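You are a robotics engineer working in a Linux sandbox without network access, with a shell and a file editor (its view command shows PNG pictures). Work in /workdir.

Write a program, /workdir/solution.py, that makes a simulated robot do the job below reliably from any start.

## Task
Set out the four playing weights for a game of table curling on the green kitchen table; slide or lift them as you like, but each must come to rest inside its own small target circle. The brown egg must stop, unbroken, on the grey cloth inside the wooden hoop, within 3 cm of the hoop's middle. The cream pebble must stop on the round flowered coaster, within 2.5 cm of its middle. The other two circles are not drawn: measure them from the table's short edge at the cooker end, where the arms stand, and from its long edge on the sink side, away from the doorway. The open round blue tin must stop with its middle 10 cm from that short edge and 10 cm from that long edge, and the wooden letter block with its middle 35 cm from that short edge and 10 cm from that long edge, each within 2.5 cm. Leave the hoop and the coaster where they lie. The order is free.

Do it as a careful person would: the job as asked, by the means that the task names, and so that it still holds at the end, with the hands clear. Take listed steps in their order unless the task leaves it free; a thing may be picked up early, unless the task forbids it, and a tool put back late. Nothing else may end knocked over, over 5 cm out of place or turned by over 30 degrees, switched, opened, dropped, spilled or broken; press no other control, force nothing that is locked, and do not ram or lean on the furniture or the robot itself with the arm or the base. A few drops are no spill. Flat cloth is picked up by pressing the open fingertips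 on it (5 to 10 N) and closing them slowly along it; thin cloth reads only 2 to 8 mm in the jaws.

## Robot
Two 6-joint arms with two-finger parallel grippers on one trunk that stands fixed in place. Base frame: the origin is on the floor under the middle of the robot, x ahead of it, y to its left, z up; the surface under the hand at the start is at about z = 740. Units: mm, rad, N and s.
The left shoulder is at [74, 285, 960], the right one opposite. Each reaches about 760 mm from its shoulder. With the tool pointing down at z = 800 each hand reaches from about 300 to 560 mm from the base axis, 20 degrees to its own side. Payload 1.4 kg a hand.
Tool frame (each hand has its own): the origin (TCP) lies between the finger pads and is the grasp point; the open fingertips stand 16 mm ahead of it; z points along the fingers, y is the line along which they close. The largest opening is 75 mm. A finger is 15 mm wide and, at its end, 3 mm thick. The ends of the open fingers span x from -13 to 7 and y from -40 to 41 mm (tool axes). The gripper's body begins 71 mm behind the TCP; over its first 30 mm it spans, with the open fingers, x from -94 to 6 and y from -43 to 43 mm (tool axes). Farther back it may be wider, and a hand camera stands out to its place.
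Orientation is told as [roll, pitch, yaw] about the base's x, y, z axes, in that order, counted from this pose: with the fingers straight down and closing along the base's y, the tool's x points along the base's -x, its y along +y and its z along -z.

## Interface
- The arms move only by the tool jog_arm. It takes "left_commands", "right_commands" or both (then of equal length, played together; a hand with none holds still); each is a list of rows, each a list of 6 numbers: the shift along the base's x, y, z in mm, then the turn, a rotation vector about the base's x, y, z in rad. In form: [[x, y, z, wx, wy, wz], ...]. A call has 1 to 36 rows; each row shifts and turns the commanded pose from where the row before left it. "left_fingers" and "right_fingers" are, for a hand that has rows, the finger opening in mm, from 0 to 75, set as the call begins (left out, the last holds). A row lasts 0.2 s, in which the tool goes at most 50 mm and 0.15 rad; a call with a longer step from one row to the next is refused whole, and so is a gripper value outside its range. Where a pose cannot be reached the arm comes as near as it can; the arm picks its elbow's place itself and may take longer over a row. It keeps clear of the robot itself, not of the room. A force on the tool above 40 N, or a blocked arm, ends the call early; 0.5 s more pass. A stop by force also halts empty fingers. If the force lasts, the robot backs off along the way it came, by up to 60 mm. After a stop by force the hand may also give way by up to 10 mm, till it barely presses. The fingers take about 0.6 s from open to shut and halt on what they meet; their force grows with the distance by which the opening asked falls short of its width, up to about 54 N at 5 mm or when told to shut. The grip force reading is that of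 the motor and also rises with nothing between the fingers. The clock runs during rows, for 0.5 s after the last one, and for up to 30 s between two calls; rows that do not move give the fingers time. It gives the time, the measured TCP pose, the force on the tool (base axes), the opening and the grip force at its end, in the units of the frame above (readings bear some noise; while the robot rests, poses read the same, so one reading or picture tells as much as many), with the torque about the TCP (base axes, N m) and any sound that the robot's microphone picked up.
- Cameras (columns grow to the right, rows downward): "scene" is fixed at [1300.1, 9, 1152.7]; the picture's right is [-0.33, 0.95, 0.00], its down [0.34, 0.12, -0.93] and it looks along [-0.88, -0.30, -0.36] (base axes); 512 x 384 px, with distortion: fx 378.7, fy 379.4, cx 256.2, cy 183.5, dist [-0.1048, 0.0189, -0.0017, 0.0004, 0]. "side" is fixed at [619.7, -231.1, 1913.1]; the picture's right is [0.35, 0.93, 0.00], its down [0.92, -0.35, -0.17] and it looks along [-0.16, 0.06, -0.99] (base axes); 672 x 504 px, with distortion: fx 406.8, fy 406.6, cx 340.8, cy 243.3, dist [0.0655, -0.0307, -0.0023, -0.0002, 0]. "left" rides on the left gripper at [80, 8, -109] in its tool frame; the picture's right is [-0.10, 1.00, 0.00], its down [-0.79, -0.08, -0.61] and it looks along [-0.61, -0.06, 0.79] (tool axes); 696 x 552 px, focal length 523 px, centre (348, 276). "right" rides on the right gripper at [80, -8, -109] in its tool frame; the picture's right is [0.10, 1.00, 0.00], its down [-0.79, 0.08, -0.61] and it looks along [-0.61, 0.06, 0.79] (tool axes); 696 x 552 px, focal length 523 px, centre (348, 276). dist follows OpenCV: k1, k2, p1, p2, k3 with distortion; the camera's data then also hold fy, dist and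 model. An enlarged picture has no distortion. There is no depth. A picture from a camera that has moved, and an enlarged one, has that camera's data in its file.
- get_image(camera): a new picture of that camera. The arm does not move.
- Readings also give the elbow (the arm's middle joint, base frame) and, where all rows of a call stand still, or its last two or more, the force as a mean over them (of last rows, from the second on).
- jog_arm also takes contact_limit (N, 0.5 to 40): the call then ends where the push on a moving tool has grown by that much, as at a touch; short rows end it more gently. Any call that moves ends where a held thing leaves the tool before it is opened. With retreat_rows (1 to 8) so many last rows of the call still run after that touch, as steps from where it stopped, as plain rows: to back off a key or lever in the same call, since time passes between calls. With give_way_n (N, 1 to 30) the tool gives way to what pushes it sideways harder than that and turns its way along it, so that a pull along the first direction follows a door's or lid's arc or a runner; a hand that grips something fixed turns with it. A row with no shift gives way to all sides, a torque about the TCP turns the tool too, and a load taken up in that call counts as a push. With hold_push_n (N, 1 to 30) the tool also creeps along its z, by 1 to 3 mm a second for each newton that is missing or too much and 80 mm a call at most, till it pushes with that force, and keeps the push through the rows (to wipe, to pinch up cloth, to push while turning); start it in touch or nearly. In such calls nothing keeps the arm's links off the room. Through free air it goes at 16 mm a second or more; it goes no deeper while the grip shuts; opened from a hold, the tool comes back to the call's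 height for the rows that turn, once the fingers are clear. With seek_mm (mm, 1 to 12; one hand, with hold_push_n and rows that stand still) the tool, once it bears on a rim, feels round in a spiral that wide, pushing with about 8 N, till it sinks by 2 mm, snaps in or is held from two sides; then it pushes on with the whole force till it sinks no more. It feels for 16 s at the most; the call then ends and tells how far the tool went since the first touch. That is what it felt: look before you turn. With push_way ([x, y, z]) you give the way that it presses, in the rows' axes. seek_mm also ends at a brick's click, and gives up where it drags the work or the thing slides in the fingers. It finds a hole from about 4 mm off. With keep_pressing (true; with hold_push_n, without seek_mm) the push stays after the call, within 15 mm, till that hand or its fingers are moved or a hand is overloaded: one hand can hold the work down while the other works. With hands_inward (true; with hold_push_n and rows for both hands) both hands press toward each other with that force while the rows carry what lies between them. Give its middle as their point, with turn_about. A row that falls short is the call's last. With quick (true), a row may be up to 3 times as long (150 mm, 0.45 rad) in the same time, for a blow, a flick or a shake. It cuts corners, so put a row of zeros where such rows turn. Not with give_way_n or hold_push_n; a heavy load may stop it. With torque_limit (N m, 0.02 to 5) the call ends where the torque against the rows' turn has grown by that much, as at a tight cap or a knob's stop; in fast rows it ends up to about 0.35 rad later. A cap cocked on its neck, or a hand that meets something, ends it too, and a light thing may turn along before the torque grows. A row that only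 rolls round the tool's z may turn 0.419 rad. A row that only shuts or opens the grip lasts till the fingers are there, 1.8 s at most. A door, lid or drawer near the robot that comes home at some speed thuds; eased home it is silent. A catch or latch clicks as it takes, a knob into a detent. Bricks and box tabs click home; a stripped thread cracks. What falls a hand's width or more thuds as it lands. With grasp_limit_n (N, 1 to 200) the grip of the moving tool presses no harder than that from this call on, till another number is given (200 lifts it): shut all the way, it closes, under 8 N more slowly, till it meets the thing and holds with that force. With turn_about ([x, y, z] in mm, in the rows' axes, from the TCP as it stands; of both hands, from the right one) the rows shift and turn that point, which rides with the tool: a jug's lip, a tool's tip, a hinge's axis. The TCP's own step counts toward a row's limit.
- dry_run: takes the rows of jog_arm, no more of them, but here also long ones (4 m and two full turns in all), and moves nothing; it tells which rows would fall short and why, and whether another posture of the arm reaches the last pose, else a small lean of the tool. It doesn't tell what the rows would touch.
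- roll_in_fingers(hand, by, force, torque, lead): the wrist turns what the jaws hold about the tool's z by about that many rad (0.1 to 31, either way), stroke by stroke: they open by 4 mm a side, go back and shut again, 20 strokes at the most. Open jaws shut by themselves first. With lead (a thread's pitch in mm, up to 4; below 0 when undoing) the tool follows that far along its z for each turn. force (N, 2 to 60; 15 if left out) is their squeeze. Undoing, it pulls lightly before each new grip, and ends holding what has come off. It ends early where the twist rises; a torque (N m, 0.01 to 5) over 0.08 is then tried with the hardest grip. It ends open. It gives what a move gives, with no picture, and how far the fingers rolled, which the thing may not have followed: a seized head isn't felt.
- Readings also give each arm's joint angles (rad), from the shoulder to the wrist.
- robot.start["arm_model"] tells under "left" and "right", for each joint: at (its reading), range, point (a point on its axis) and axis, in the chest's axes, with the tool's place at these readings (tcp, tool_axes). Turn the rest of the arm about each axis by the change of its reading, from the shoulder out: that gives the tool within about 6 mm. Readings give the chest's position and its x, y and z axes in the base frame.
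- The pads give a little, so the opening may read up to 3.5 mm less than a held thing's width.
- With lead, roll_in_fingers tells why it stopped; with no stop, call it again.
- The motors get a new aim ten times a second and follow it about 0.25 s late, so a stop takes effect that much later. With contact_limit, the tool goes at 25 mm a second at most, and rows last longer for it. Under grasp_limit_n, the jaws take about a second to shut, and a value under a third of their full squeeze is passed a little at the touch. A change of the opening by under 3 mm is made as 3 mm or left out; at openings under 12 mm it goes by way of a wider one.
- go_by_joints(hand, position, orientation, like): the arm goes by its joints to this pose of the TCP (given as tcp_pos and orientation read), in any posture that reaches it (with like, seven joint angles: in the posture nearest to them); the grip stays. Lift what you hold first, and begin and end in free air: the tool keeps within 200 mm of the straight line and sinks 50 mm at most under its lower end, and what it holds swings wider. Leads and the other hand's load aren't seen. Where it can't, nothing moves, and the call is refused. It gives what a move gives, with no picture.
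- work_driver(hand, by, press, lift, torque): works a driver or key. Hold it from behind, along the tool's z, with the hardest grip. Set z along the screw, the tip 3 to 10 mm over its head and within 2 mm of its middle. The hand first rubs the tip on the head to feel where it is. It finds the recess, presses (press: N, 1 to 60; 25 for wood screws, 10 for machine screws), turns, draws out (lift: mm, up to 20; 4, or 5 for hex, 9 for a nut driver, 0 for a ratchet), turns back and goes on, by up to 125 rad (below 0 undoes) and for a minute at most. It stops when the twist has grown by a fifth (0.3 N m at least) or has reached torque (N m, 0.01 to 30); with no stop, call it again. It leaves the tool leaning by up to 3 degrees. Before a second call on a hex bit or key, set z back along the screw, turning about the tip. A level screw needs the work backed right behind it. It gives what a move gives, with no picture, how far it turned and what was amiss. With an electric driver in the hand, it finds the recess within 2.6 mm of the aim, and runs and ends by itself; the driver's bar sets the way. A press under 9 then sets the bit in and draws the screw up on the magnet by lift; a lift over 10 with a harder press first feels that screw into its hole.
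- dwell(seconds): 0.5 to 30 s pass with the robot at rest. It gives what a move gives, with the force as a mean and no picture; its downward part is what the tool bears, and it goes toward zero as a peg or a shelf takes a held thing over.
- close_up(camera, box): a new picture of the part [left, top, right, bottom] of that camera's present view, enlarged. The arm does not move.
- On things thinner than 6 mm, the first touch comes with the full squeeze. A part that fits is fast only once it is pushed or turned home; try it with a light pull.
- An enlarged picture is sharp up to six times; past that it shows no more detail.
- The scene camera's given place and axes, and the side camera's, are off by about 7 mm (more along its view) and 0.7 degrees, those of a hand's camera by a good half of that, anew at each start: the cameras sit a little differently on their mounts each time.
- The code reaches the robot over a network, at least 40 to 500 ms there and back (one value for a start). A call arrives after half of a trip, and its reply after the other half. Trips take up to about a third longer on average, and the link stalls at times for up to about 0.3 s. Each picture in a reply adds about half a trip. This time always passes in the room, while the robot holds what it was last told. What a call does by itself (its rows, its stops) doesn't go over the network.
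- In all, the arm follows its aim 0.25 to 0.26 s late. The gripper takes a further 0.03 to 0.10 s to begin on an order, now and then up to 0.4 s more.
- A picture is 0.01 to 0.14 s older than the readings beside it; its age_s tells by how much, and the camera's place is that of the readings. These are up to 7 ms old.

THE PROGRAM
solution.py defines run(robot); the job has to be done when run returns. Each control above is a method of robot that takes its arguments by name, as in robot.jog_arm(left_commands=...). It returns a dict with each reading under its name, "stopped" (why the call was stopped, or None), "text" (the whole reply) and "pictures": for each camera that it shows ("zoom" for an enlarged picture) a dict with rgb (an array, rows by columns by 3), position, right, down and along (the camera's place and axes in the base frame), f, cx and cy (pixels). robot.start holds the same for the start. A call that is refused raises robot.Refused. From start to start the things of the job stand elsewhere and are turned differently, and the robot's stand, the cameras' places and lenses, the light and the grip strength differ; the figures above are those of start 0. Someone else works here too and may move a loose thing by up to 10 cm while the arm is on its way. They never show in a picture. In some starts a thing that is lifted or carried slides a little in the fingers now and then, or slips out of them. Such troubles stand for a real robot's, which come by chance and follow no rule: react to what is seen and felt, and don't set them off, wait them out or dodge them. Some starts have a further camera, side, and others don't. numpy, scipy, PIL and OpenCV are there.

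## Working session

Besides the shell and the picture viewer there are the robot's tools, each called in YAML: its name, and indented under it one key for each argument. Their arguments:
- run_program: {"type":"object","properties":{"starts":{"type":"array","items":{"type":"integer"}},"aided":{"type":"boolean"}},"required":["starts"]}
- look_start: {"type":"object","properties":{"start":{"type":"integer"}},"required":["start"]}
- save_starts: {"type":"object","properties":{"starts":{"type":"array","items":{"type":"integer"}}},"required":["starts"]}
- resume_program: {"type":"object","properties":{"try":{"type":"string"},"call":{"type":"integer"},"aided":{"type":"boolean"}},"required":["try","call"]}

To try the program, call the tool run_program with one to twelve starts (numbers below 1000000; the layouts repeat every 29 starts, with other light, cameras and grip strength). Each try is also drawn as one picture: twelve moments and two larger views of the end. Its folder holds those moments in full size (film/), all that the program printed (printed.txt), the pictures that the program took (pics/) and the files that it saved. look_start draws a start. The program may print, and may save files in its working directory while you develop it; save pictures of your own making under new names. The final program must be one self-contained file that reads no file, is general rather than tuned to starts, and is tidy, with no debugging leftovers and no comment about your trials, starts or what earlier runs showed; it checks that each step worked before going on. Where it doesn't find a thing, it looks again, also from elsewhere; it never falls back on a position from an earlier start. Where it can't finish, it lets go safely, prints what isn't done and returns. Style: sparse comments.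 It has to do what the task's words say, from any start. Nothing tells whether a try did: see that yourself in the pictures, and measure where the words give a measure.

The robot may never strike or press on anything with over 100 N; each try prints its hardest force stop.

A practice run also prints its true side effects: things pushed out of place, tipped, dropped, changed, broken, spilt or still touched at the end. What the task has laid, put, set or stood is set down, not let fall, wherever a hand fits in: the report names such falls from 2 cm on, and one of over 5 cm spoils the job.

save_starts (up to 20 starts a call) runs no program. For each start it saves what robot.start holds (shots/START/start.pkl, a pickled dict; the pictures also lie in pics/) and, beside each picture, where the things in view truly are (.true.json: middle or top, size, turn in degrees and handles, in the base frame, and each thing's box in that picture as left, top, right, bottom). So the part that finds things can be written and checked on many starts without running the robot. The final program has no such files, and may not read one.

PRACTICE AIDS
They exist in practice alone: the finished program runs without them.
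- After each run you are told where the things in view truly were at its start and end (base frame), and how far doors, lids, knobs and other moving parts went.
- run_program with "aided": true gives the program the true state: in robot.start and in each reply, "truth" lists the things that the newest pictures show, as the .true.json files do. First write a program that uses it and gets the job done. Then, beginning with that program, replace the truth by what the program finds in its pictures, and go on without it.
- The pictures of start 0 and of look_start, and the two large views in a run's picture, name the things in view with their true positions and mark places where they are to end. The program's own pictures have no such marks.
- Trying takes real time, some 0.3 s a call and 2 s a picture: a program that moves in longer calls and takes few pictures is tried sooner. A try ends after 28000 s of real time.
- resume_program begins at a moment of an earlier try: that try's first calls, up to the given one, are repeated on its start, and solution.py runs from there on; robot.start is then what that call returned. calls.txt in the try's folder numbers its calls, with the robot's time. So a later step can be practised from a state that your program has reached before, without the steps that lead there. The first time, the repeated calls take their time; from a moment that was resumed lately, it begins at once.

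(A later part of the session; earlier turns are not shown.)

```bash
cd /workdir && ls && cat build.sh && wc -l src/* && cat src/a_kin.py src/b_view.py
```

```text
build.sh
dev.py
ed.py
exp2.py
gtmap.npz
handerr.py
kin.py
mkmap.py
off.py
pics
runs
shots
showlog.py
sm.py
solution.py
src
start0
sv.py
t1.py
t10.py
t11.py
t12.py
t13.py
t14.py
t15.py
t16.py
t17.py
t2.py
t3.py
t4.py
t5.py
t6.py
t7.py
t8.py
t9.py
tools_common.py
tr.sh
vis0.py
#!/bin/bash
cd /workdir; cat src/[a-f]_*.py > solution.py; [ "$1" = dev ] && cat dev.py >> solution.py; python -c "import solution"; rm -rf __pycache__; wc -l solution.py
   98 src/a_kin.py
  268 src/b_view.py
  209 src/c_arm.py
  276 src/d_find.py
  132 src/e_plan.py
  367 src/f_job.py
 1350 total
"""Sets out the four weights for table curling.

The pattern of the tablecloth serves as a map: every hand picture is fitted to it, which
tells where the hand truly is. Things are found by their colours and outlines.
"""
import copy

import cv2
import numpy as np
from scipy import ndimage
from scipy.optimize import least_squares
from scipy.spatial.transform import Rotation, Slerp

TABLE_Z = 740.0
OPEN = 75.0
SIDE = {"left": 1, "right": -1}
UP = np.array([0.0, 0.0, 1.0])


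# ---------------------------------------------------------------- geometry and kinematics

SHOULDER_OUT, UPPER_ARM, FOREARM, ELBOW_BEND, WRIST = 20.0, 264.0, 252.2, 0.2402, 74.0
WRIST_TO_TCP = np.array([44.0, 0.0, 166.3])
JOINT_MIN = np.array([-2.4, -1.53, ELBOW_BEND + 0.1, -1.53, -1.53, -2.05])
JOINT_MAX = np.array([2.4, 2.05, 3.05, 1.53, 1.53, 2.05])


def norm(v):
    return np.linalg.norm(v, axis=-1)


def wrap(angle, period=2 * np.pi):
    return (angle + period / 2) % period - period / 2


def polar(angle, radius=1.0):
    return np.stack([radius * np.cos(angle), radius * np.sin(angle)], -1)


def bearing(v):
    return np.arctan2(v[..., 1], v[..., 0])


def lifted(xy, z):
    xy = np.asarray(xy, float)
    return np.concatenate([xy, np.broadcast_to(z, xy.shape[:-1])[..., None]], -1)


def turn(vector):
    return Rotation.from_rotvec(vector).as_matrix()


def turn_vector(matrix):
    return Rotation.from_matrix(matrix).as_rotvec()


def about(axis, angle):
    angle = np.asarray(angle, float)
    return turn(angle.reshape(-1, 1) * np.eye(3)[axis]).reshape(angle.shape + (3, 3))


def tool_axes(yaw, lean=0.0):
    """Fingers down, closing level across `yaw`, their tips leaning out toward `yaw`."""
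    return about(2, yaw) @ about(1, np.pi - np.asarray(lean))


def skeleton(base, q):
    """The places of the shoulder, the elbow and the two wrist joints."""
    swing, upper, bend, pitch = np.moveaxis(q, -1, 0)[:4]
    links = [(SHOULDER_OUT, np.pi / 2), (UPPER_ARM, upper), (FOREARM, upper + bend - ELBOW_BEND),
             (WRIST, upper + bend + pitch)]
    return base + np.cumsum([lifted(polar(swing, length * np.sin(a)), length * np.cos(a)) for length, a in links], 0)


def forward(base, q):
    swing, upper, bend, pitch, yaw, roll = np.moveaxis(q, -1, 0)
    axes = about(2, swing) @ about(1, upper + bend + pitch) @ about(0, yaw) @ about(2, roll)
    return skeleton(base, q)[-1] + axes @ WRIST_TO_TCP, axes


def inverse(base, tcp, axes):
    """Joint angles for these poses; the elbow is straight where they lie too far."""
    wrist = tcp - axes @ WRIST_TO_TCP - base
    swing = bearing(wrist)
    m = about(2, -swing) @ axes
    hang = np.arctan2(m[..., 0, 2], m[..., 2, 2]) % (2 * np.pi)
    out = norm(wrist[..., :2]) - SHOULDER_OUT - WRIST * np.sin(hang)
    high = wrist[..., 2] - WRIST * np.cos(hang)
    cosine = (out**2 + high**2 - UPPER_ARM**2 - FOREARM**2) / (2 * UPPER_ARM * FOREARM)
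    elbow = np.arccos(np.clip(cosine, -1, 1))
    upper = np.arctan2(out, high) - np.arctan2(FOREARM * np.sin(elbow), UPPER_ARM + FOREARM * np.cos(elbow))
    bend = elbow + ELBOW_BEND
    yaw = -np.arcsin(np.clip(m[..., 1, 2], -1, 1))
    return np.stack([swing, upper, bend, hang - upper - bend, yaw, np.arctan2(m[..., 1, 0], m[..., 1, 1])], -1)


def joint_room(q):
    return np.minimum(q - JOINT_MIN, JOINT_MAX - q).min(-1)


# ---------------------------------------------------------------- pictures

FINGER_FACE_X = 7.0
FINGER_Z = np.array([-71.0, -55.0, -15.0, 12.1])
FINGER_THICK = np.array([24.0, 22.9, 6.3, 1.6])
FINGER_BACK_X = np.array([-90.0, -62.0, -24.0, -13.0])


def blur(image, sigma):
    return cv2.GaussianBlur(image, (0, 0), sigma)


def disc(radius):
    size = 2 * int(round(radius)) + 1
    return cv2.getStructuringElement(cv2.MORPH_ELLIPSE, (size, size))


def ramp(value, low, high):
    return np.clip((value - low) / (high - low), 0, 1)


def through(matrix, points):
    """Applies a homography to 2D points."""
    out = points @ matrix[:, :2].T + matrix[:, 2]
    return out[..., :2] / out[..., 2:]


def lens_of(picture):
    fy = picture.get("fy", picture["f"])
    return np.array([[picture["f"], 0, picture["cx"] - 0.5], [0, fy, picture["cy"] - 0.5], [0, 0, 1]])


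def axes_of(picture):
    return Rotation.from_matrix([picture["right"], picture["down"], picture["along"]]).as_matrix()


class Grid:
    """A raster on the table's plane; columns run along x, rows along y."""

    def __init__(self, low, high, step):
        self.low, self.step = np.asarray(low, float), step
        self.size = tuple(int(n) for n in (np.asarray(high) - self.low) // step + 1)
        self.matrix = np.array([[step, 0, self.low[0]], [0, step, self.low[1]], [0, 0, 1]])
        self.xy = self.low + step * np.stack(np.meshgrid(*map(np.arange, self.size)), -1)

    def at(self, raster, points):
        cell = np.rint((points[..., :2] - self.low) / self.step).astype(int)
        return raster[cell[..., 1].clip(0, self.size[1] - 1), cell[..., 0].clip(0, self.size[0] - 1)]


class View:
    """A picture without distortion, with its camera's place and colour layers."""

    def __init__(self, rgb, lens, place, axes, free=None):
        self.rgb, self.lens, self.place, self.axes = rgb, lens, np.array(place, float), axes
        self.free = np.ones(rgb.shape[:2], np.uint8) if free is None else free
        self.cache = {}
        self.smooth = blur(rgb.astype(np.float32), 0.8)
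        red, green, blue = cv2.split(np.log(self.smooth + 12))
        self.light = 0.6 * blue + 0.4 * green
        warm, pale = red - green, blue - green
        likely = (self.free > 0) & (warm < 0.12) & (warm > -0.2) & (pale < -0.3) & (green > 4.6)
        if likely.sum() > 500:
            self.warm, self.pale = warm - np.median(warm[likely]), pale - np.median(pale[likely])
            self.bright = green - np.median(green[likely])
        else:
            self.warm, self.pale, self.bright = warm, pale + 0.6, green - 5.3
        self.blue = blue - red
        self.green = ramp(self.warm, 0.09, 0.05) * ramp(pale, -0.16, -0.26) * ramp(self.bright, -1.2, -0.9)
        self.green *= np.maximum(ramp(self.pale, 0.26, 0.18), ramp(self.warm, -0.0, -0.03))

    def plane(self, z=TABLE_Z):
        """The homography from a level plane to the picture."""
        return self.lens @ self.axes @ np.column_stack([[1, 0, 0], [0, 1, 0], z * UP - self.place])

    def project(self, points):
        seen = (points - self.place) @ (self.lens @ self.axes).T
        return np.where(seen[..., 2:] > 1, seen[..., :2] / np.maximum(seen[..., 2:], 1), -1e3)

    def sample(self, layer, points):
        """The layer's values at 3D points, and whether they are in free view."""
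        pixels = self.project(points).astype(np.float32).reshape(-1, points.shape[-2], 2)
        values = cv2.remap(layer, pixels, None, cv2.INTER_LINEAR, borderMode=cv2.BORDER_REPLICATE)
        seen = cv2.remap(self.free, pixels, None, cv2.INTER_NEAREST) > 0
        return values.reshape(points.shape[:-1] + layer.shape[2:]), seen.reshape(points.shape[:-1])

    def flatten(self, layer, grid, z=TABLE_Z):
        """The layer as seen from above on a level plane, and where it is in free view."""
        matrix = self.plane(z) @ grid.matrix
        values = cv2.warpPerspective(layer, matrix, grid.size, flags=cv2.INTER_LINEAR | cv2.WARP_INVERSE_MAP)
        seen = cv2.warpPerspective(self.free, matrix, grid.size, flags=cv2.INTER_NEAREST | cv2.WARP_INVERSE_MAP)
        ahead = (grid.xy - self.place[:2]) @ self.axes[2, :2] + (z - self.place[2]) * self.axes[2, 2] > 0
        return values, (seen > 0) & ahead

    def coarseness(self, xy):
        """Millimetres of table to a pixel, along the line of sight."""
        ray = lifted(xy, TABLE_Z) - self.place
        return norm(ray) * np.maximum(ray @ self.axes[2], 1) / (self.lens[0, 0] * (self.place[2] - TABLE_Z))

    def cover(self, points, margin):
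        """A mask of the picture that hides the hull of these 3D points."""
        mask = np.zeros_like(self.free)
        pixels = self.project(points)
        pixels = pixels[pixels[:, 0] != -1e3].clip(-2e4, 2e4).astype(np.int32)
        if len(pixels) > 2:
            hull = cv2.convexHull(pixels)
            cv2.fillConvexPoly(mask, hull, 1)
            cv2.polylines(mask, [hull], True, 1, 2 * margin + 1)
        return mask

    def without(self, bodies, margin=4):
        """This view with the hulls of some sets of points masked."""
        view = copy.copy(self)
        for points in bodies:
            view.free = view.free & ~self.cover(points, margin)
        return view

    def mask_balls(self, balls):
        for ball in balls:
            depth = (ball[:3] - self.place) @ self.axes[2]
            if depth > ball[3]:
                middle = self.project(ball[:3]).astype(int).tolist()
                cv2.circle(self.free, middle, int(ball[3] * self.lens[0, 0] / depth), 0, -1)


class SceneCamera:
    """The fixed camera; enlarged pictures of the part that matters are laid into its view."""

    def __init__(self, robot):
        self.robot, picture = robot, robot.start["pictures"]["scene"]
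        self.place, self.axes = np.array(picture["position"], float), axes_of(picture)
        self.lens, self.distortion = lens_of(picture), np.array(picture.get("dist", np.zeros(5)), float)
        self.size = np.array(picture["rgb"].shape[1::-1])

    def pixels(self, points):
        """Where points appear in the raw picture, and whether they lie within it."""
        rays = (points - self.place) @ self.axes.T
        rays[:, 2] = np.maximum(rays[:, 2], 0.8 * norm(rays[:, :2]))
        pixels = cv2.projectPoints(rays, np.zeros(3), np.zeros(3), self.lens, self.distortion)[0][:, 0]
        return pixels.clip(0, self.size - 1).astype(int), ((pixels >= 0) & (pixels < self.size)).all(1)

    def green_points(self):
        """Points at table height that look like the cloth."""
        points = lifted(Grid((150, -800), (1100, 800), 10).xy.reshape(-1, 2), TABLE_Z)
        pixels, within = self.pixels(points)
        rgb = self.robot.get_image(camera="scene")["pictures"]["scene"]["rgb"]
        red, green, blue = rgb[pixels[:, 1], pixels[:, 0]].T
        return points[within & (green > 0.93 * red) & (blue < 0.78 * green) & (green > 60)]

    def view(self, points, scale=2.5):
        lens = np.array([[scale, 0, (scale - 1) / 2], [0, scale, (scale - 1) / 2], [0, 0, 1]]) @ self.lens
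        size = tuple(int(n * scale) for n in self.size)
        source = cv2.initUndistortRectifyMap(self.lens, self.distortion, None, lens, size, cv2.CV_32FC2)[0]
        whole = self.robot.get_image(camera="scene")["pictures"]["scene"]["rgb"]
        rgb = cv2.remap(whole, source, None, cv2.INTER_LINEAR)
        free = cv2.remap(np.ones(whole.shape[:2], np.uint8), source, None, cv2.INTER_NEAREST)
        low, high = np.percentile(self.pixels(np.vstack([points, points + 50 * UP]))[0], [0.3, 99.7], axis=0)
        tile = np.array([208, 156])
        counts = np.ceil((high - low) / tile).clip(1).astype(int)
        first = ((low + high - counts * tile) / 2).astype(int)
        for index in np.ndindex(*counts):
            corner = (first + tile * index).clip(0, self.size - tile)
            zoom = self.robot.close_up(camera="scene", box=np.r_[corner, corner + tile].tolist())["pictures"]["zoom"]
            inlay = lens @ np.linalg.inv(lens_of(zoom))
            cv2.warpAffine(zoom["rgb"], inlay[:2], size, rgb, borderMode=cv2.BORDER_TRANSPARENT)
        return View(rgb, lens, self.place, self.axes, free)


def fit_mount(pictures, place, axes):
    """The hand camera's true place in the tool frame, from the outline of the shut fingers."""
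    brightest = np.max([picture["rgb"][..., 1] for picture in pictures], axis=0).astype(np.float32)
    level = (np.median(brightest[300:420, 320:380]) + np.median(brightest[150:200, 280:420])) / 2
    labels, _ = ndimage.label(brightest[:440] < level)
    fingers = labels == np.bincount(labels[330:400, 310:390].ravel(), minlength=2)[1:].argmax() + 1
    top = fingers.any(1).argmax()
    if not 160 < top < 265:
        return place
    rows = np.arange(top + 6, top + 170, 4)
    left, right = fingers[rows].argmax(1), fingers.shape[1] - fingers[rows, ::-1].argmax(1)
    pixels = np.vstack([[fingers[top].nonzero()[0].mean(), top - 0.5],
                        np.column_stack([left - 0.5, rows]), np.column_stack([right - 0.5, rows])])
    rays = lifted(pixels, 1) @ np.linalg.inv(lens_of(pictures[0])).T @ axes

    def misfit(eye):
        _, y, z = (eye + rays * (FINGER_FACE_X - eye[0]) / rays[:, :1]).T
        sides = np.abs(y[1:]) - np.interp(z[1:], FINGER_Z, FINGER_THICK)
        return np.r_[np.r_[sides, 3 * (z[0] - FINGER_Z[-1])] * place[0] / eye[0], (eye - place) / 25]

    fit = least_squares(misfit, place, bounds=(place - 30, place + 30), loss="soft_l1", f_scale=0.2)
    return fit.x if np.median(np.abs(fit.fun)) < 0.4 else place


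# ---------------------------------------------------------------- matching the cloth's pattern

def pattern(view, grid, fine, usable=None):
    """The cloth's pattern in a view, seen from above, and where it is known."""
    light, seen = view.flatten(view.light, grid)
    green = (view.flatten(view.green, grid)[0] > 0.5) & seen
    green = cv2.morphologyEx(green.astype(np.uint8), cv2.MORPH_OPEN, disc(4 / grid.step))
    if usable is None:
        usable = cv2.distanceTransform(1 - green, cv2.DIST_L2, 3) * grid.step < 35
    known = (seen & usable & (view.coarseness(grid.xy) < 7)).astype(np.float32)
    sharp, broad = (blur(light * known, s / grid.step) / (blur(known, s / grid.step) + 1e-6) for s in (fine, 6 * fine))
    return np.clip(sharp - broad, -0.25, 0.25) * known, known


def match(first, second, grid, half, reach):
    """Pairs of table points at which two patterns look alike."""
    half, reach = int(half / grid.step), int(reach / grid.step)
    (own, own_known), (other, other_known) = first, second
    other, other_known = np.pad(other, reach), np.pad(other_known, reach)
    shared = cv2.blur(own_known * second[1], (2 * half + 1,) * 2, borderType=cv2.BORDER_CONSTANT)
    power = cv2.blur(own * own, (2 * half + 1,) * 2)
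    spots = np.argwhere(((shared > 0.5) & (power > 0.045**2))[half:-half:half * 2 // 3, half:-half:half * 2 // 3])
    pairs = []
    for row, column in spots * (half * 2 // 3):
        patch = np.s_[row:row + 2 * half + 1, column:column + 2 * half + 1]
        window = np.s_[row:row + 2 * (half + reach) + 1, column:column + 2 * (half + reach) + 1]
        product, a, b = (cv2.matchTemplate(big, small, cv2.TM_CCORR) for big, small in (
            (other[window], own[patch]), (other[window]**2, own_known[patch]), (other_known[window], own[patch]**2)))
        floor = 0.03**2 * own[patch].size
        score = product / np.sqrt(np.maximum(a, floor) * np.maximum(b, floor))
        _, best, _, (i, j) = cv2.minMaxLoc(score)
        if best > 0.55 and 0 < min(i, j) and max(i, j) < 2 * reach:
            before = np.array([score[j, i - 1], score[j - 1, i]])
            after = np.array([score[j, i + 1], score[j + 1, i]])
            shift = np.array([i, j]) - reach + 0.5 * (after - before) / (2 * best - before - after + 1e-9)
            spot = grid.xy[row + half, column + half]
            pairs.append([spot, spot + shift * grid.step])
    return np.array(pairs).reshape(-1, 2, 2)


def agreeing(pairs, tolerance, least):
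    """The pairs that fit one mild homography, or none if they are too few."""
    if len(pairs) >= least:
        matrix, inliers = cv2.findHomography(pairs[:, 0].copy(), pairs[:, 1].copy(), cv2.RANSAC, tolerance)
        if matrix is not None and inliers.sum() >= max(least, 0.35 * len(pairs)):
            return pairs[inliers[:, 0] > 0]
    return pairs[:0]


def adjust(pose_views, start, links):
    """Finds the camera errors (in standard deviations) at which all matched points meet.

    A link is (view, other view or None for the map, pairs of table points).
    """
    pose_views(start)
    frozen = [(through(a.plane(), pairs[:, 0]), b and np.linalg.inv(b.plane())) for a, b, pairs in links]

    def misses(errors):
        pose_views(errors)
        out = []
        for (a, b, pairs), (pixels, back) in zip(links, frozen):
            matrix = np.linalg.inv(a.plane())
            out.append(through(back @ b.plane() @ matrix if b else matrix, pixels) - pairs[:, 1])
        return np.vstack(out)

    errors = start
    for scale in (30, 15, 8, 4, 2, 1, 1):
        miss = misses(errors)
        weight = np.repeat(1 / np.sqrt(1 + (norm(miss) / scale)**2), 2) / 1.5
        slope = np.stack([(misses(errors + step) - miss).ravel() / 1e-3 for step in 1e-3 * np.eye(len(errors))], 1)
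        slope *= weight[:, None]
        errors = errors - np.linalg.solve(slope.T @ slope + np.eye(len(errors)),
                                          slope.T @ (weight * miss.ravel()) + errors)
    return errors, norm(misses(errors))
```

```bash
cd /workdir && cat src/c_arm.py
```

```text
# ---------------------------------------------------------------- the arms

JOINT_SPREAD = np.radians([0.7, 0.7, 0.9, 3.0, 3.0, 3.0])
MAP_SPREAD = np.array([8.0, 8.0, 1.0])
LOCAL_SPREAD = np.r_[np.full(3, 1.5), np.full(3, 0.005)]
SIGHT_SPREAD = np.r_[np.full(3, 0.7), np.full(3, 0.003)]
FINGER_BALLS = np.array([(-9, 1.5, 12, 4), (3, 1.5, 12, 4), (-18, 2, -15, 6), (1, 2, -15, 6),
                         (-34, 7, -35, 9), (-2, 7, -35, 9), (-50, 11, -55, 12), (-5, 11, -55, 12)])
BODY_BALLS = np.array([(80, 0, -109, 17), (40, 0, -125, 17), (-74, 30, -90, 22), (-74, -30, -90, 22),
                       (-14, 42, -85, 20), (-14, -42, -85, 20), (-44, 0, -150, 45)])


def hand_balls(width):
    """The hand as balls in the tool frame: x, y, z and radius."""
    finger = FINGER_BALLS + [0, width / 2, 0, 0]
    return np.vstack([BODY_BALLS, finger, finger * [1, -1, 1, 1]])


class Calibration:
    """Learns how far a hand truly lies from its readings, as a Gaussian process over postures.

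    A posture is the six joint angles and the load in kg; an error is a shift and a turn.
    """

    def __init__(self, base):
        self.base, self.postures, self.errors = base, np.empty((0, 7)), np.empty(0)
        self.joint_offsets, self.map_shift = np.zeros(6), np.zeros(3)

    def causes(self, postures):
        """Errors made by joint offsets, sag, small shifts and (last four) the map's own place and scale."""
        rows = []
        for *q, load in postures:
            tcp, axes = forward(self.base, np.array(q))
            moved, turned = forward(self.base, q + 1e-4 * np.eye(6))
            jacobian = np.vstack([(moved - tcp).T, turn_vector(turned @ axes.T).T]) / 1e-4
            shifts = np.column_stack([1.5 * axes, 1.5 * np.eye(3), np.diag(MAP_SPREAD), (tcp - [400, 0, 650]) / 150])
            rows.append(np.hstack([jacobian * JOINT_SPREAD, jacobian * jacobian[2] * load * 4e-5,
                                   np.vstack([shifts, 0 * shifts])]))
        return np.vstack(rows)

    @staticmethod
    def local(first, second):
        gap = norm((np.array(first)[:, None] - np.array(second)) / [0.5, 0.5, 0.5, 0.5, 0.5, 1.0, 0.3])
        return np.kron(np.exp(-0.5 * gap**2), np.diag(LOCAL_SPREAD**2))

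    def covariance(self, postures, causes):
        return causes @ causes.T + self.local(postures, postures) + np.diag(np.tile(SIGHT_SPREAD**2, len(postures)))

    def learn(self, posture, error):
        self.postures, self.errors = np.vstack([self.postures, posture]), np.r_[self.errors, error]
        self.known_causes = self.causes(self.postures)
        self.precision = np.linalg.inv(self.covariance(self.postures, self.known_causes))
        strengths = self.known_causes.T @ self.precision @ self.errors
        self.joint_offsets, self.map_shift = JOINT_SPREAD * strengths[:6], MAP_SPREAD * strengths[-4:-1]

    def expect(self, posture):
        """The likely error at a posture, and a square root of its covariance."""
        causes = self.causes([posture])
        mean, doubt = np.zeros(6), self.covariance([posture], causes) + np.diag(LOCAL_SPREAD**2)
        if len(self.postures):
            link = causes @ self.known_causes.T + self.local([posture], self.postures)
            mean = link @ self.precision @ self.errors
            doubt -= link @ self.precision @ link.T
        return mean, np.linalg.cholesky(doubt)


class Arm:
    """One arm. `tcp` and `axes` are its readings; its moves are given in true places."""

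    def __init__(self, robot, side):
        self.robot, self.side, self.load = robot, side, 0.0
        self.base = np.array([60.0, 300.0 * SIDE[side], 960.0])
        self.calibration = Calibration(self.base)
        self.note(robot.start)
        picture = robot.start["pictures"][side]
        self.eye_axes = axes_of(picture) @ self.axes
        self.eye = self.stated_eye = (picture["position"] - self.tcp) @ self.axes

    def note(self, reply):
        self.tcp = np.array(reply[f"{self.side}_tcp_pos"], float)
        self.axes = Rotation.from_euler("xyz", reply[f"{self.side}_orientation"]).as_matrix() @ tool_axes(0.0)
        self.width = reply[f"{self.side}_grip_width"]
        self.blocked = bool(reply.get("stopped")) or reply[f"{self.side}_ft_force"][2] > 8

    def joints(self):
        return inverse(self.base, self.tcp, self.axes)

    def joints_for(self, tcp, axes):
        return inverse(self.base, tcp - self.calibration.map_shift, axes) - self.calibration.joint_offsets

    def pose(self):
        error = self.calibration.expect(np.r_[self.joints(), self.load])[0]
        return self.tcp + error[:3], turn(error[3:]) @ self.axes

    def readings_for(self, tcp, axes):
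        error = self.calibration.expect(np.r_[self.joints_for(tcp, axes), self.load])[0]
        return tcp - error[:3], turn(-error[3:]) @ axes

    def balls(self, tcp, axes):
        """The arm's bulk at a pose, as balls in the room."""
        hand, joints = hand_balls(self.width), skeleton(self.base, self.joints_for(tcp, axes))
        links = np.linspace(joints[:-1], joints[1:], 7).reshape(-1, 3)
        return np.vstack([lifted(links, 58), lifted(tcp + hand[:, :3] @ axes.T, hand[:, 3] + 12)])

    def shoot(self):
        """A hand picture with the arm's state at that moment."""
        picture = self.robot.get_image(camera=self.side)["pictures"][self.side]
        self.axes = axes_of(picture).T @ self.eye_axes
        self.tcp = picture["position"] - self.axes @ self.stated_eye
        return picture, copy.copy(self)

    def jog(self, rows, fingers=None, **options):
        """Plays rows; tells whether they all ran."""
        if fingers is not None:
            options[f"{self.side}_fingers"] = fingers
        for first in range(0, len(rows), 36):
            reply = self.robot.jog_arm(**{f"{self.side}_commands": rows[first:first + 36].tolist()}, **options)
            self.note(reply)
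            if reply["stopped"] or "out of reach" in reply["text"]:
                return False
        return True

    def set_fingers(self, width, squeeze=20.0):
        self.jog(np.zeros((2, 6)), width, grasp_limit_n=squeeze)
        return self.width

    def follow(self, readings, pace, fingers=None):
        """Passes smoothly through poses given as readings, at up to `pace` mm a row."""
        tcp, axes = map(np.array, zip((self.tcp, self.axes), *readings))

        def steps(tcp, axes):
            return np.hstack([np.diff(tcp, axis=0), turn_vector(axes[1:] @ axes[:-1].swapaxes(1, 2))])

        shift, spin = np.split(steps(tcp, axes), 2, axis=1)
        clock = np.r_[0, np.maximum(norm(shift) / pace, norm(spin) / min(0.14, pace / 200) + 1e-3).cumsum()]
        t = np.linspace(0, 1, int(1.3 * clock[-1]) + 2)
        times = (0.4 * t + 0.6 * t * t * (3 - 2 * t)).clip(0, 1) * clock[-1]
        tcp = np.column_stack([np.interp(times, clock, column) for column in tcp.T])
        return self.jog(steps(tcp, Slerp(clock, Rotation.from_matrix(axes))(times).as_matrix()), fingers)

    def settle(self, tcp, axes, pace, tolerance, tries=4):
        """Goes straight to a pose and makes up for the soft joints.

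        Returns what is left of the way: ahead, sideways and up, as is the tolerance.
        """
        target = self.readings_for(tcp, axes)
        frame = about(2, bearing(axes[:, 1]) - np.pi / 2)
        for attempt in range(tries):
            if (np.abs((target[0] - self.tcp) @ frame) < tolerance).all() or (attempt and self.blocked):
                break
            self.follow([target], pace)
        return (target[0] - self.tcp) @ frame


class HandView(View):
    """A hand camera's picture, with the gripper masked."""

    def __init__(self, arm, picture, state):
        self.arm, self.state, self.posture = arm, state, np.r_[state.joints(), state.load]
        self.lens, self.free = lens_of(picture), np.ones(picture["rgb"].shape[:2], np.uint8)
        self.place, self.axes = arm.eye, arm.eye_axes
        free = self.free.copy()
        free[int(self.project(np.array([(FINGER_FACE_X, y, -64.0) for y in (-40, 40)]))[:, 1].min()):] = 0
        for sign in (-1, 1):
            corners = np.array([[(x, sign * (state.width / 2 + y), z) for x in (FINGER_FACE_X, back) for y in (0, thick)]
                                for z, thick, back in zip(FINGER_Z, FINGER_THICK, FINGER_BACK_X)])
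            for section in range(len(corners) - 1):
                free &= ~self.cover(corners[section:section + 2].reshape(-1, 3), 7)
        super().__init__(picture["rgb"], self.lens, self.place, self.axes, free)
        self.set_error(arm.calibration.expect(self.posture)[0])

    def set_error(self, error):
        self.error, tool = error, turn(error[3:]) @ self.state.axes
        self.place, self.axes = self.state.tcp + error[:3] + tool @ self.arm.eye, self.arm.eye_axes @ tool.T


def align(scene, hand_views):
    """Fits the scene camera and the hand views to each other; returns the hand views that fit."""
    place, axes = scene.place, scene.axes
    groups = [[view for view in hand_views if view.arm.side == side] for side in SIDE]
    groups = [group for group in groups if group]
    roots = []
    for group in groups:
        calibration, postures = group[0].arm.calibration, [view.posture for view in group]
        roots.append(np.linalg.cholesky(calibration.covariance(postures, calibration.causes(postures)[:, :-4])))

    def pose_views(errors):
        scene.place = place + errors[:3] * [4, 4, 10] @ axes
        scene.axes = axes @ turn(errors[3:6] * 0.008)
        rest = errors[6:]
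        for group, root in zip(groups, roots):
            for view, error in zip(group, (root @ rest[:len(root)]).reshape(-1, 6)):
                view.set_error(error)
            rest = rest[len(root):]

    views, errors = [*hand_views, scene], np.zeros(6 + 6 * len(hand_views))
    for step, half, reach, tolerance in ((3, 48, 75, 7), (2.5, 36, 30, 4), (1.5, 27, 8, 2)):
        grid = Grid((80, -800), (1100, 800), step)
        patterns = [pattern(view, grid, step) for view in views]
        links = [(views[i], views[j], agreeing(match(patterns[i], patterns[j], grid, half, reach), tolerance, 10))
                 for j in range(len(views)) for i in range(j)]
        links = [link for link in links if len(link[2])]
        if not links:
            return []
        errors, misses = adjust(pose_views, errors, links)
    good = np.split(misses < 2, np.cumsum([len(link[2]) for link in links])[:-1])
    return [view for view in hand_views if sum(ok.sum() for link, ok in zip(links, good) if view in link[:2]) >= 20]
```

```bash
cd /workdir && cat src/d_find.py
```

```text
# ---------------------------------------------------------------- the table and the things on it

ROOM = Grid((80, -800), (1200, 800), 2)


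class Table:
    """The table's top; its own x runs from the cooker end, its y from the sink side."""

    def __init__(self, views):
        points, normals, weights, cloth, top = [], [], [], False, False
        for view in views:
            green, seen = view.flatten(view.green * ramp(view.bright, -0.8, -0.5), ROOM)
            seen = cv2.erode(seen.astype(np.uint8), disc(3)) > 0
            trust = 1 / np.maximum(view.coarseness(ROOM.xy), 2)
            slope = np.stack(np.gradient(-blur(green, 1.5))[::-1], -1)
            edge = seen & (norm(slope) > 0.08)
            facing_away = (slope * (ROOM.xy - view.place[:2])).sum(-1) > 0
            points.append(ROOM.xy[edge])
            normals.append(bearing(slope[edge]))
            weights.append((norm(slope) * trust * np.where(facing_away, 1, 0.15))[edge])
            green = seen & (cv2.erode(green, disc(4)) > 0.5)
            cloth |= green
            top |= green & (norm(ROOM.xy - view.place[:2]) < view.place[2] - TABLE_Z)
        points, normals, weights = map(np.concatenate, (points, normals, weights))
        cloth, top = ROOM.xy[cloth][::7], ROOM.xy[top][::7]

        def side(angle):
            along = np.abs(wrap(normals - angle)) < 0.2
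            votes, bins = np.histogram(points[along] @ polar(angle), 1500, (-1500, 1500), weights=weights[along])
            votes = ndimage.gaussian_filter1d(votes, 1.5)
            for area, share in ((top, 0.95), (cloth, 0.72)):
                votes[bins[1:] < np.quantile(area @ polar(angle), share)] = 0
            return votes.max(), bins[votes.argmax()] + 1

        quarters = np.arange(4) * np.pi / 2
        angle = 0.0
        for steps in (np.arange(0, 90, 1.5), np.arange(-1.5, 1.5, 0.15)):
            angle = max(angle + np.radians(steps), key=lambda a: sum(side(a + k)[0] for k in quarters))
        votes, reach = np.array([side(angle + k) for k in quarters]).T
        extent = np.percentile(cloth @ polar(angle + quarters).T, 99.7, axis=0)
        reach = np.where(votes > 5, reach, extent)
        lengths = reach + np.roll(reach, 2)
        end = min((k for k in range(4) if lengths[k] == lengths.max()), key=lambda k: reach[(k + 2) % 4] * -1)
        sink = (end - 1) % 4
        self.axes = -polar(angle + quarters[[end, sink]])
        self.corner = -reach[[end, sink]] @ self.axes
        self.size = lengths[[end, sink]]
        self.certainty = votes[[end, sink]].min()

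    def place(self, own):
        return self.corner + np.asarray(own) @ self.axes

    def inset(self, xy):
        """How far inside the nearest edge a point lies."""
        own = (xy - self.corner) @ self.axes.T
        return np.minimum(own, self.size - own).min(-1)


class ClothMap:
    """The cloth's pattern, to which new hand views are fitted."""

    def __init__(self, views, table):
        corners = table.place(table.size * [[0, 0], [0, 1], [1, 0], [1, 1]])
        self.levels = []
        for step, half, reach, tolerance in ((2.5, 30, 30, 4), (1.5, 21, 8, 2)):
            grid = Grid(corners.min(0) - 40, corners.max(0) + 40, step)
            on_table, total, weight = table.inset(grid.xy) > 4, 0.0, 0.0
            for view in views:
                values, known = pattern(view, grid, step, on_table)
                trust = known / np.maximum(view.coarseness(grid.xy), 1)**2
                total, weight = total + trust * values, weight + trust
            merged = (total / (weight + 1e-9)).astype(np.float32), (weight > 0).astype(np.float32)
            self.levels.append((grid, on_table, merged, half, reach, tolerance))

    def fit(self, view):
        """Corrects the view's pose; tells whether the pattern was recognised."""
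        mean, root = view.arm.calibration.expect(view.posture)
        errors, recognised = np.zeros(6), False
        for grid, on_table, merged, half, reach, tolerance in self.levels:
            pairs = agreeing(match(pattern(view, grid, grid.step, on_table), merged, grid, half, reach), tolerance, 8)
            recognised = False
            if len(pairs):
                errors, misses = adjust(lambda e: view.set_error(mean + root @ e), errors, [(view, None, pairs)])
                recognised = (misses < 1.5).sum() >= 8 and norm(errors) < 12
        if not recognised:
            view.set_error(mean)
        return recognised


def ellipsoid(length, width, height, cut):
    """An ellipsoid with so much cut off its underside."""
    around, up = np.meshgrid(np.linspace(0, 2 * np.pi, 48), np.linspace(-1.5, 1.5, 21))
    points = np.dstack([polar(around, np.cos(up)), np.sin(up) + 1]).reshape(-1, 3)
    return np.maximum(points * [length, width, height + cut] / 2 - cut * UP, [-np.inf, -np.inf, 0])


def turned(*profile):
    """A round body from its (width, height) pairs."""
    return np.vstack([lifted(polar(np.linspace(0, 2 * np.pi, 48), width / 2), float(z)) for width, z in profile])


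def cube(size):
    return np.array([(x, y, z) for x in (-0.5, 0.5) for y in (-0.5, 0.5) for z in (0, 1)]) * size


def spots(length, width, z):
    """Points spread evenly over a level ellipse."""
    count = np.arange(48)
    return lifted(polar(count * 2.39996, np.sqrt((count + 0.5) / 48)) * [length / 2, width / 2], z)


def egg_colours(view):
    red = cv2.dilate(ramp(view.warm, 0.6, 0.75), disc(6))
    brown = ramp(view.warm, 0.12, 0.24) * (1 - red) * ramp(view.bright, -1.7, -1.3)
    return brown, brown


def pebble_colours(view):
    lines = cv2.morphologyEx(view.bright, cv2.MORPH_BLACKHAT, disc(5))
    smooth = ramp(cv2.dilate(lines, disc(3)), 0.22, 0.1)
    plain = ramp(view.warm, 0.19, 0.13) * ramp(view.warm, -0.06, -0.02) * ramp(view.blue, 0.15, 0.08)
    cream = plain * ramp(view.pale, 0.05, 0.22) * ramp(view.bright, -1.3, -0.9)
    return (0.4 * plain + 0.6 * cream) * ramp(lines, 0.3, 0.12), cream * smooth


def block_colours(view):
    washed_out = ramp(view.smooth[..., 1], 235, 250) * ramp(view.pale, 0.05, 0.15)
    wood = np.maximum(ramp(view.warm, 0.07, 0.16) * ramp(view.warm, 0.6, 0.42), 0.6 * washed_out)
    letter = ramp(cv2.morphologyEx(view.warm, cv2.MORPH_TOPHAT, disc(16)), 0.15, 0.35) * ramp(view.warm, 0.3, 0.5)
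    return wood, 2.2 * letter


def tin_colours(view):
    return cv2.dilate(ramp(view.blue, 0.05, 0.3), disc(1)), ramp(view.pale, 0.1, 0.25) * ramp(view.blue, 0.25, 0.1)


def coaster_colours(view):
    return ramp(view.warm, 0.06, 0.16), 6 * ramp(view.blue, 0.13, 0.3)


def hoop_colours(view):
    return ramp(view.warm, 0.09, 0.2), ramp(view.pale, 0.2, 0.35) * ramp(view.blue, 0.3, 0.2)


def bowl_colours(view):
    blue = ramp(view.blue, 0.1, 0.3)
    return 0.5 + 0.5 * blue, 1.5 * blue


def mug_colours(view):
    smooth = ramp(cv2.dilate(cv2.morphologyEx(view.bright, cv2.MORPH_BLACKHAT, disc(5)), disc(6)), 0.35, 0.2)
    plain = ramp(view.warm, 0.28, 0.2) * ramp(view.warm, -0.04, 0.0) * ramp(view.bright, -1.7, -1.3)
    glaze = ramp(view.warm, -0.03, 0.04) * ramp(view.pale, 0.03, 0.14) * ramp(view.blue, -0.08, -0.18)
    return plain, plain * smooth * glaze


class Thing:
    """A thing's shape and looks, and where it was last seen.

    `colours` rates a view's pixels as its rim and as its face; `enough` is the likeness at which it
    counts as found; `period` is the turn after which it looks the same; `skirt` is room kept for what sticks out of it.
    """

    def __init__(self, name, body, face, colours, enough, period=0.0, skirt=0.0):
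        self.name, self.body, self.face, self.colours = name, body, face, colours
        self.enough, self.period, self.skirt = enough, period, skirt
        self.length, self.width, self.height = np.ptp(body, axis=0)
        self.xy, self.yaw, self.base_z = None, 0.0, TABLE_Z
        self.failed_yaws = []

    def posed(self, points, xy=None, yaw=None):
        xy, yaw = (self.xy, self.yaw) if xy is None else (xy, yaw)
        return points @ about(2, yaw).T + lifted(xy, self.base_z)

    def posts(self):
        """The thing as upright cylinders: x, y, radius and top."""
        spread = (self.length - self.width) / 2
        radius = norm(self.body[:, :2]).max() - spread + self.skirt
        ends = [self.xy + polar(self.yaw, along) for along in ((-spread, spread) if spread > 1 else (0,))]
        return [(*xy, radius, self.base_z + self.height + self.skirt / 2) for xy in ends]

    def in_sight(self, views):
        return any(view.sample(view.free, self.posed(self.face)[None])[1].mean() > 0.6 for view in views)

    def layers(self, view):
        if self.name not in view.cache:
            rim, face = self.colours(view)
            view.cache[self.name] = np.dstack([view.light, view.warm, view.pale, rim]), face
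        return view.cache[self.name]

    def outline(self, view, xy, yaw):
        """Points along the outline as the view sees it, and their outward normals."""
        body = self.posed(self.body, xy, yaw)
        loop = body[cv2.convexHull(view.project(body).astype(np.float32), returnPoints=False)[:, 0]]
        loop = np.vstack([loop, loop[:1]])
        run = np.r_[0, norm(np.diff(view.project(loop), axis=0)).cumsum()]
        before, points, after = (np.column_stack([np.interp((np.arange(48) + lead) * run[-1] / 48, run, c, period=run[-1])
                                                  for c in loop.T]) for lead in (0.2, 0.5, 0.8))
        normals = np.cross(after - before, points - view.place)
        normals *= np.sign(np.sum(normals * (points - body.mean(0))))
        return points, normals / (norm(normals)[:, None] + 1e-9)

    def likeness(self, views, xy, yaw, shifts, gap):
        """How well the thing, at each shift from this pose, explains the views (0 to 1)."""
        total, weight, shifts = 0.0, 0.25, lifted(shifts, 0.0)[:, None]
        for view in views:
            depth = (self.posed(self.body, xy, yaw) - view.place) @ view.axes[2]
            if depth.min() < 10:
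                continue
            points, normals = self.outline(view, xy, yaw)
            if not view.sample(view.free, points[None])[1].any():
                continue
            rim, face = self.layers(view)
            pixel = depth.mean() / view.lens[0, 0]
            (inner, inner_seen), (outer, outer_seen) = (
                view.sample(rim, points + shifts + normals * sign * max(gap, 1.5 * pixel)) for sign in (-1, 1))
            seen = inner_seen & outer_seen
            contrast = norm((inner - outer)[..., :3] * [1, 2.5, 1.5])
            edge = (inner[..., 3] * contrast / (contrast + 0.15) * seen).sum(1) / (seen.sum(1) + 1)
            filling, face_seen = view.sample(face, self.posed(self.face, xy, yaw) + shifts)
            filling = np.minimum(((filling * face_seen).sum(1) + 1) / (face_seen.sum(1) + 2), 1)
            share = seen.mean() * min(1, 1 / pixel)
            total, weight = total + share * edge * filling, weight + share
        return total / weight + np.zeros(len(shifts))

    def settle(self, views, xy, yaw, stages):
        """Moves a pose uphill; a stage is (step in mm, turns to try)."""
        for step, turns in stages:
            shifts = Grid((-3.5 * step,) * 2, (4 * step,) * 2, step).xy.reshape(-1, 2)
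            yaws = yaw + (turns if self.period else np.zeros(1))
            scores = np.array([self.likeness(views, xy, angle, shifts, max(step, 1.3)) for angle in yaws])
            best = np.maximum(scores - 0.93 * scores.max(), 0) + 1e-12
            xy = xy + best.sum(0) @ shifts / best.sum()
            yaw = yaws[scores.max(1).argmax()] if step > 2 else best.sum(1) @ yaws / best.sum()
        return scores.max(), xy, yaw

    def hints(self, views, grid, allowed, count):
        """Places at which rim and face have the right colours."""
        ring = disc((self.width / 2 - 1) / grid.step).astype(np.float32)
        ring[2:-2, 2:-2] -= disc(len(ring) // 2 - 2)
        kernels = ring, disc(self.face[:, 1].max() / grid.step).astype(np.float32)
        total, weight = 0.0, 0.3
        for view in views:
            rim, face = self.layers(view)
            flat, seen = view.flatten(np.dstack([rim[..., 3], face]), grid, self.base_z + self.face[0, 2])
            seen = seen.astype(np.float32)
            shares = [cv2.filter2D(seen, -1, kernel / kernel.sum()) for kernel in kernels]
            rim, face = (np.minimum(cv2.filter2D(flat[..., k] * seen, -1, kernel / kernel.sum()) / (shares[k] + 0.05), 1)
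                         for k, kernel in enumerate(kernels))
            total, weight = total + rim * face * shares[0], weight + shares[0]
        score = blur(total / weight, 1) * allowed
        peaks = (score == ndimage.maximum_filter(score, int(25 / grid.step))) & (score > 0.05)
        return list(grid.xy[peaks][np.argsort(-score[peaks])[:count]])

    def search(self, views, starts):
        """The best pose near any of these places, with its likeness."""
        all_round = np.arange(0, self.period or 1, np.pi / 12)
        stages = [(9, all_round)] * int(self.height > 60) + [(4, all_round)]
        rough = sorted((self.settle(views, xy, 0.0, stages) for xy in starts), key=lambda fit: -fit[0])
        stages = [(2, np.linspace(-0.26, 0.26, 7)), (0.7, np.linspace(-0.1, 0.1, 5))]
        fits = [self.settle(views, xy, yaw, stages) for _, xy, yaw in rough[:4]]
        return max(fits, key=lambda fit: fit[0], default=(0.0, None, 0.0))


def make_things():
    return {thing.name: thing for thing in (
        Thing("bowl", turned((70, 0), (118, 22), (142, 46), (150, 68)), spots(90, 90, 22), bowl_colours, 0.15, skirt=15),
        Thing("mug", turned((78, 0), (78, 95)), spots(64, 64, 78), mug_colours, 0.24, skirt=28),
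        Thing("hoop", turned((132, 0), (132, 8)), spots(96, 96, 5), hoop_colours, 0.3),
        Thing("coaster", turned((90, 0), (90, 4)), spots(70, 70, 4), coaster_colours, 0.15),
        Thing("tin", turned((66, 0), (66, 16)), spots(44, 44, 14), tin_colours, 0.17),
        Thing("egg", ellipsoid(56, 43, 42, 2), spots(44, 32, 21), egg_colours, 0.42, np.pi),
        Thing("block", cube(36), spots(24, 24, 36), block_colours, 0.18, np.pi / 2),
        Thing("pebble", ellipsoid(87, 58, 43, 4), spots(66, 42, 26), pebble_colours, 0.38, np.pi))}
```

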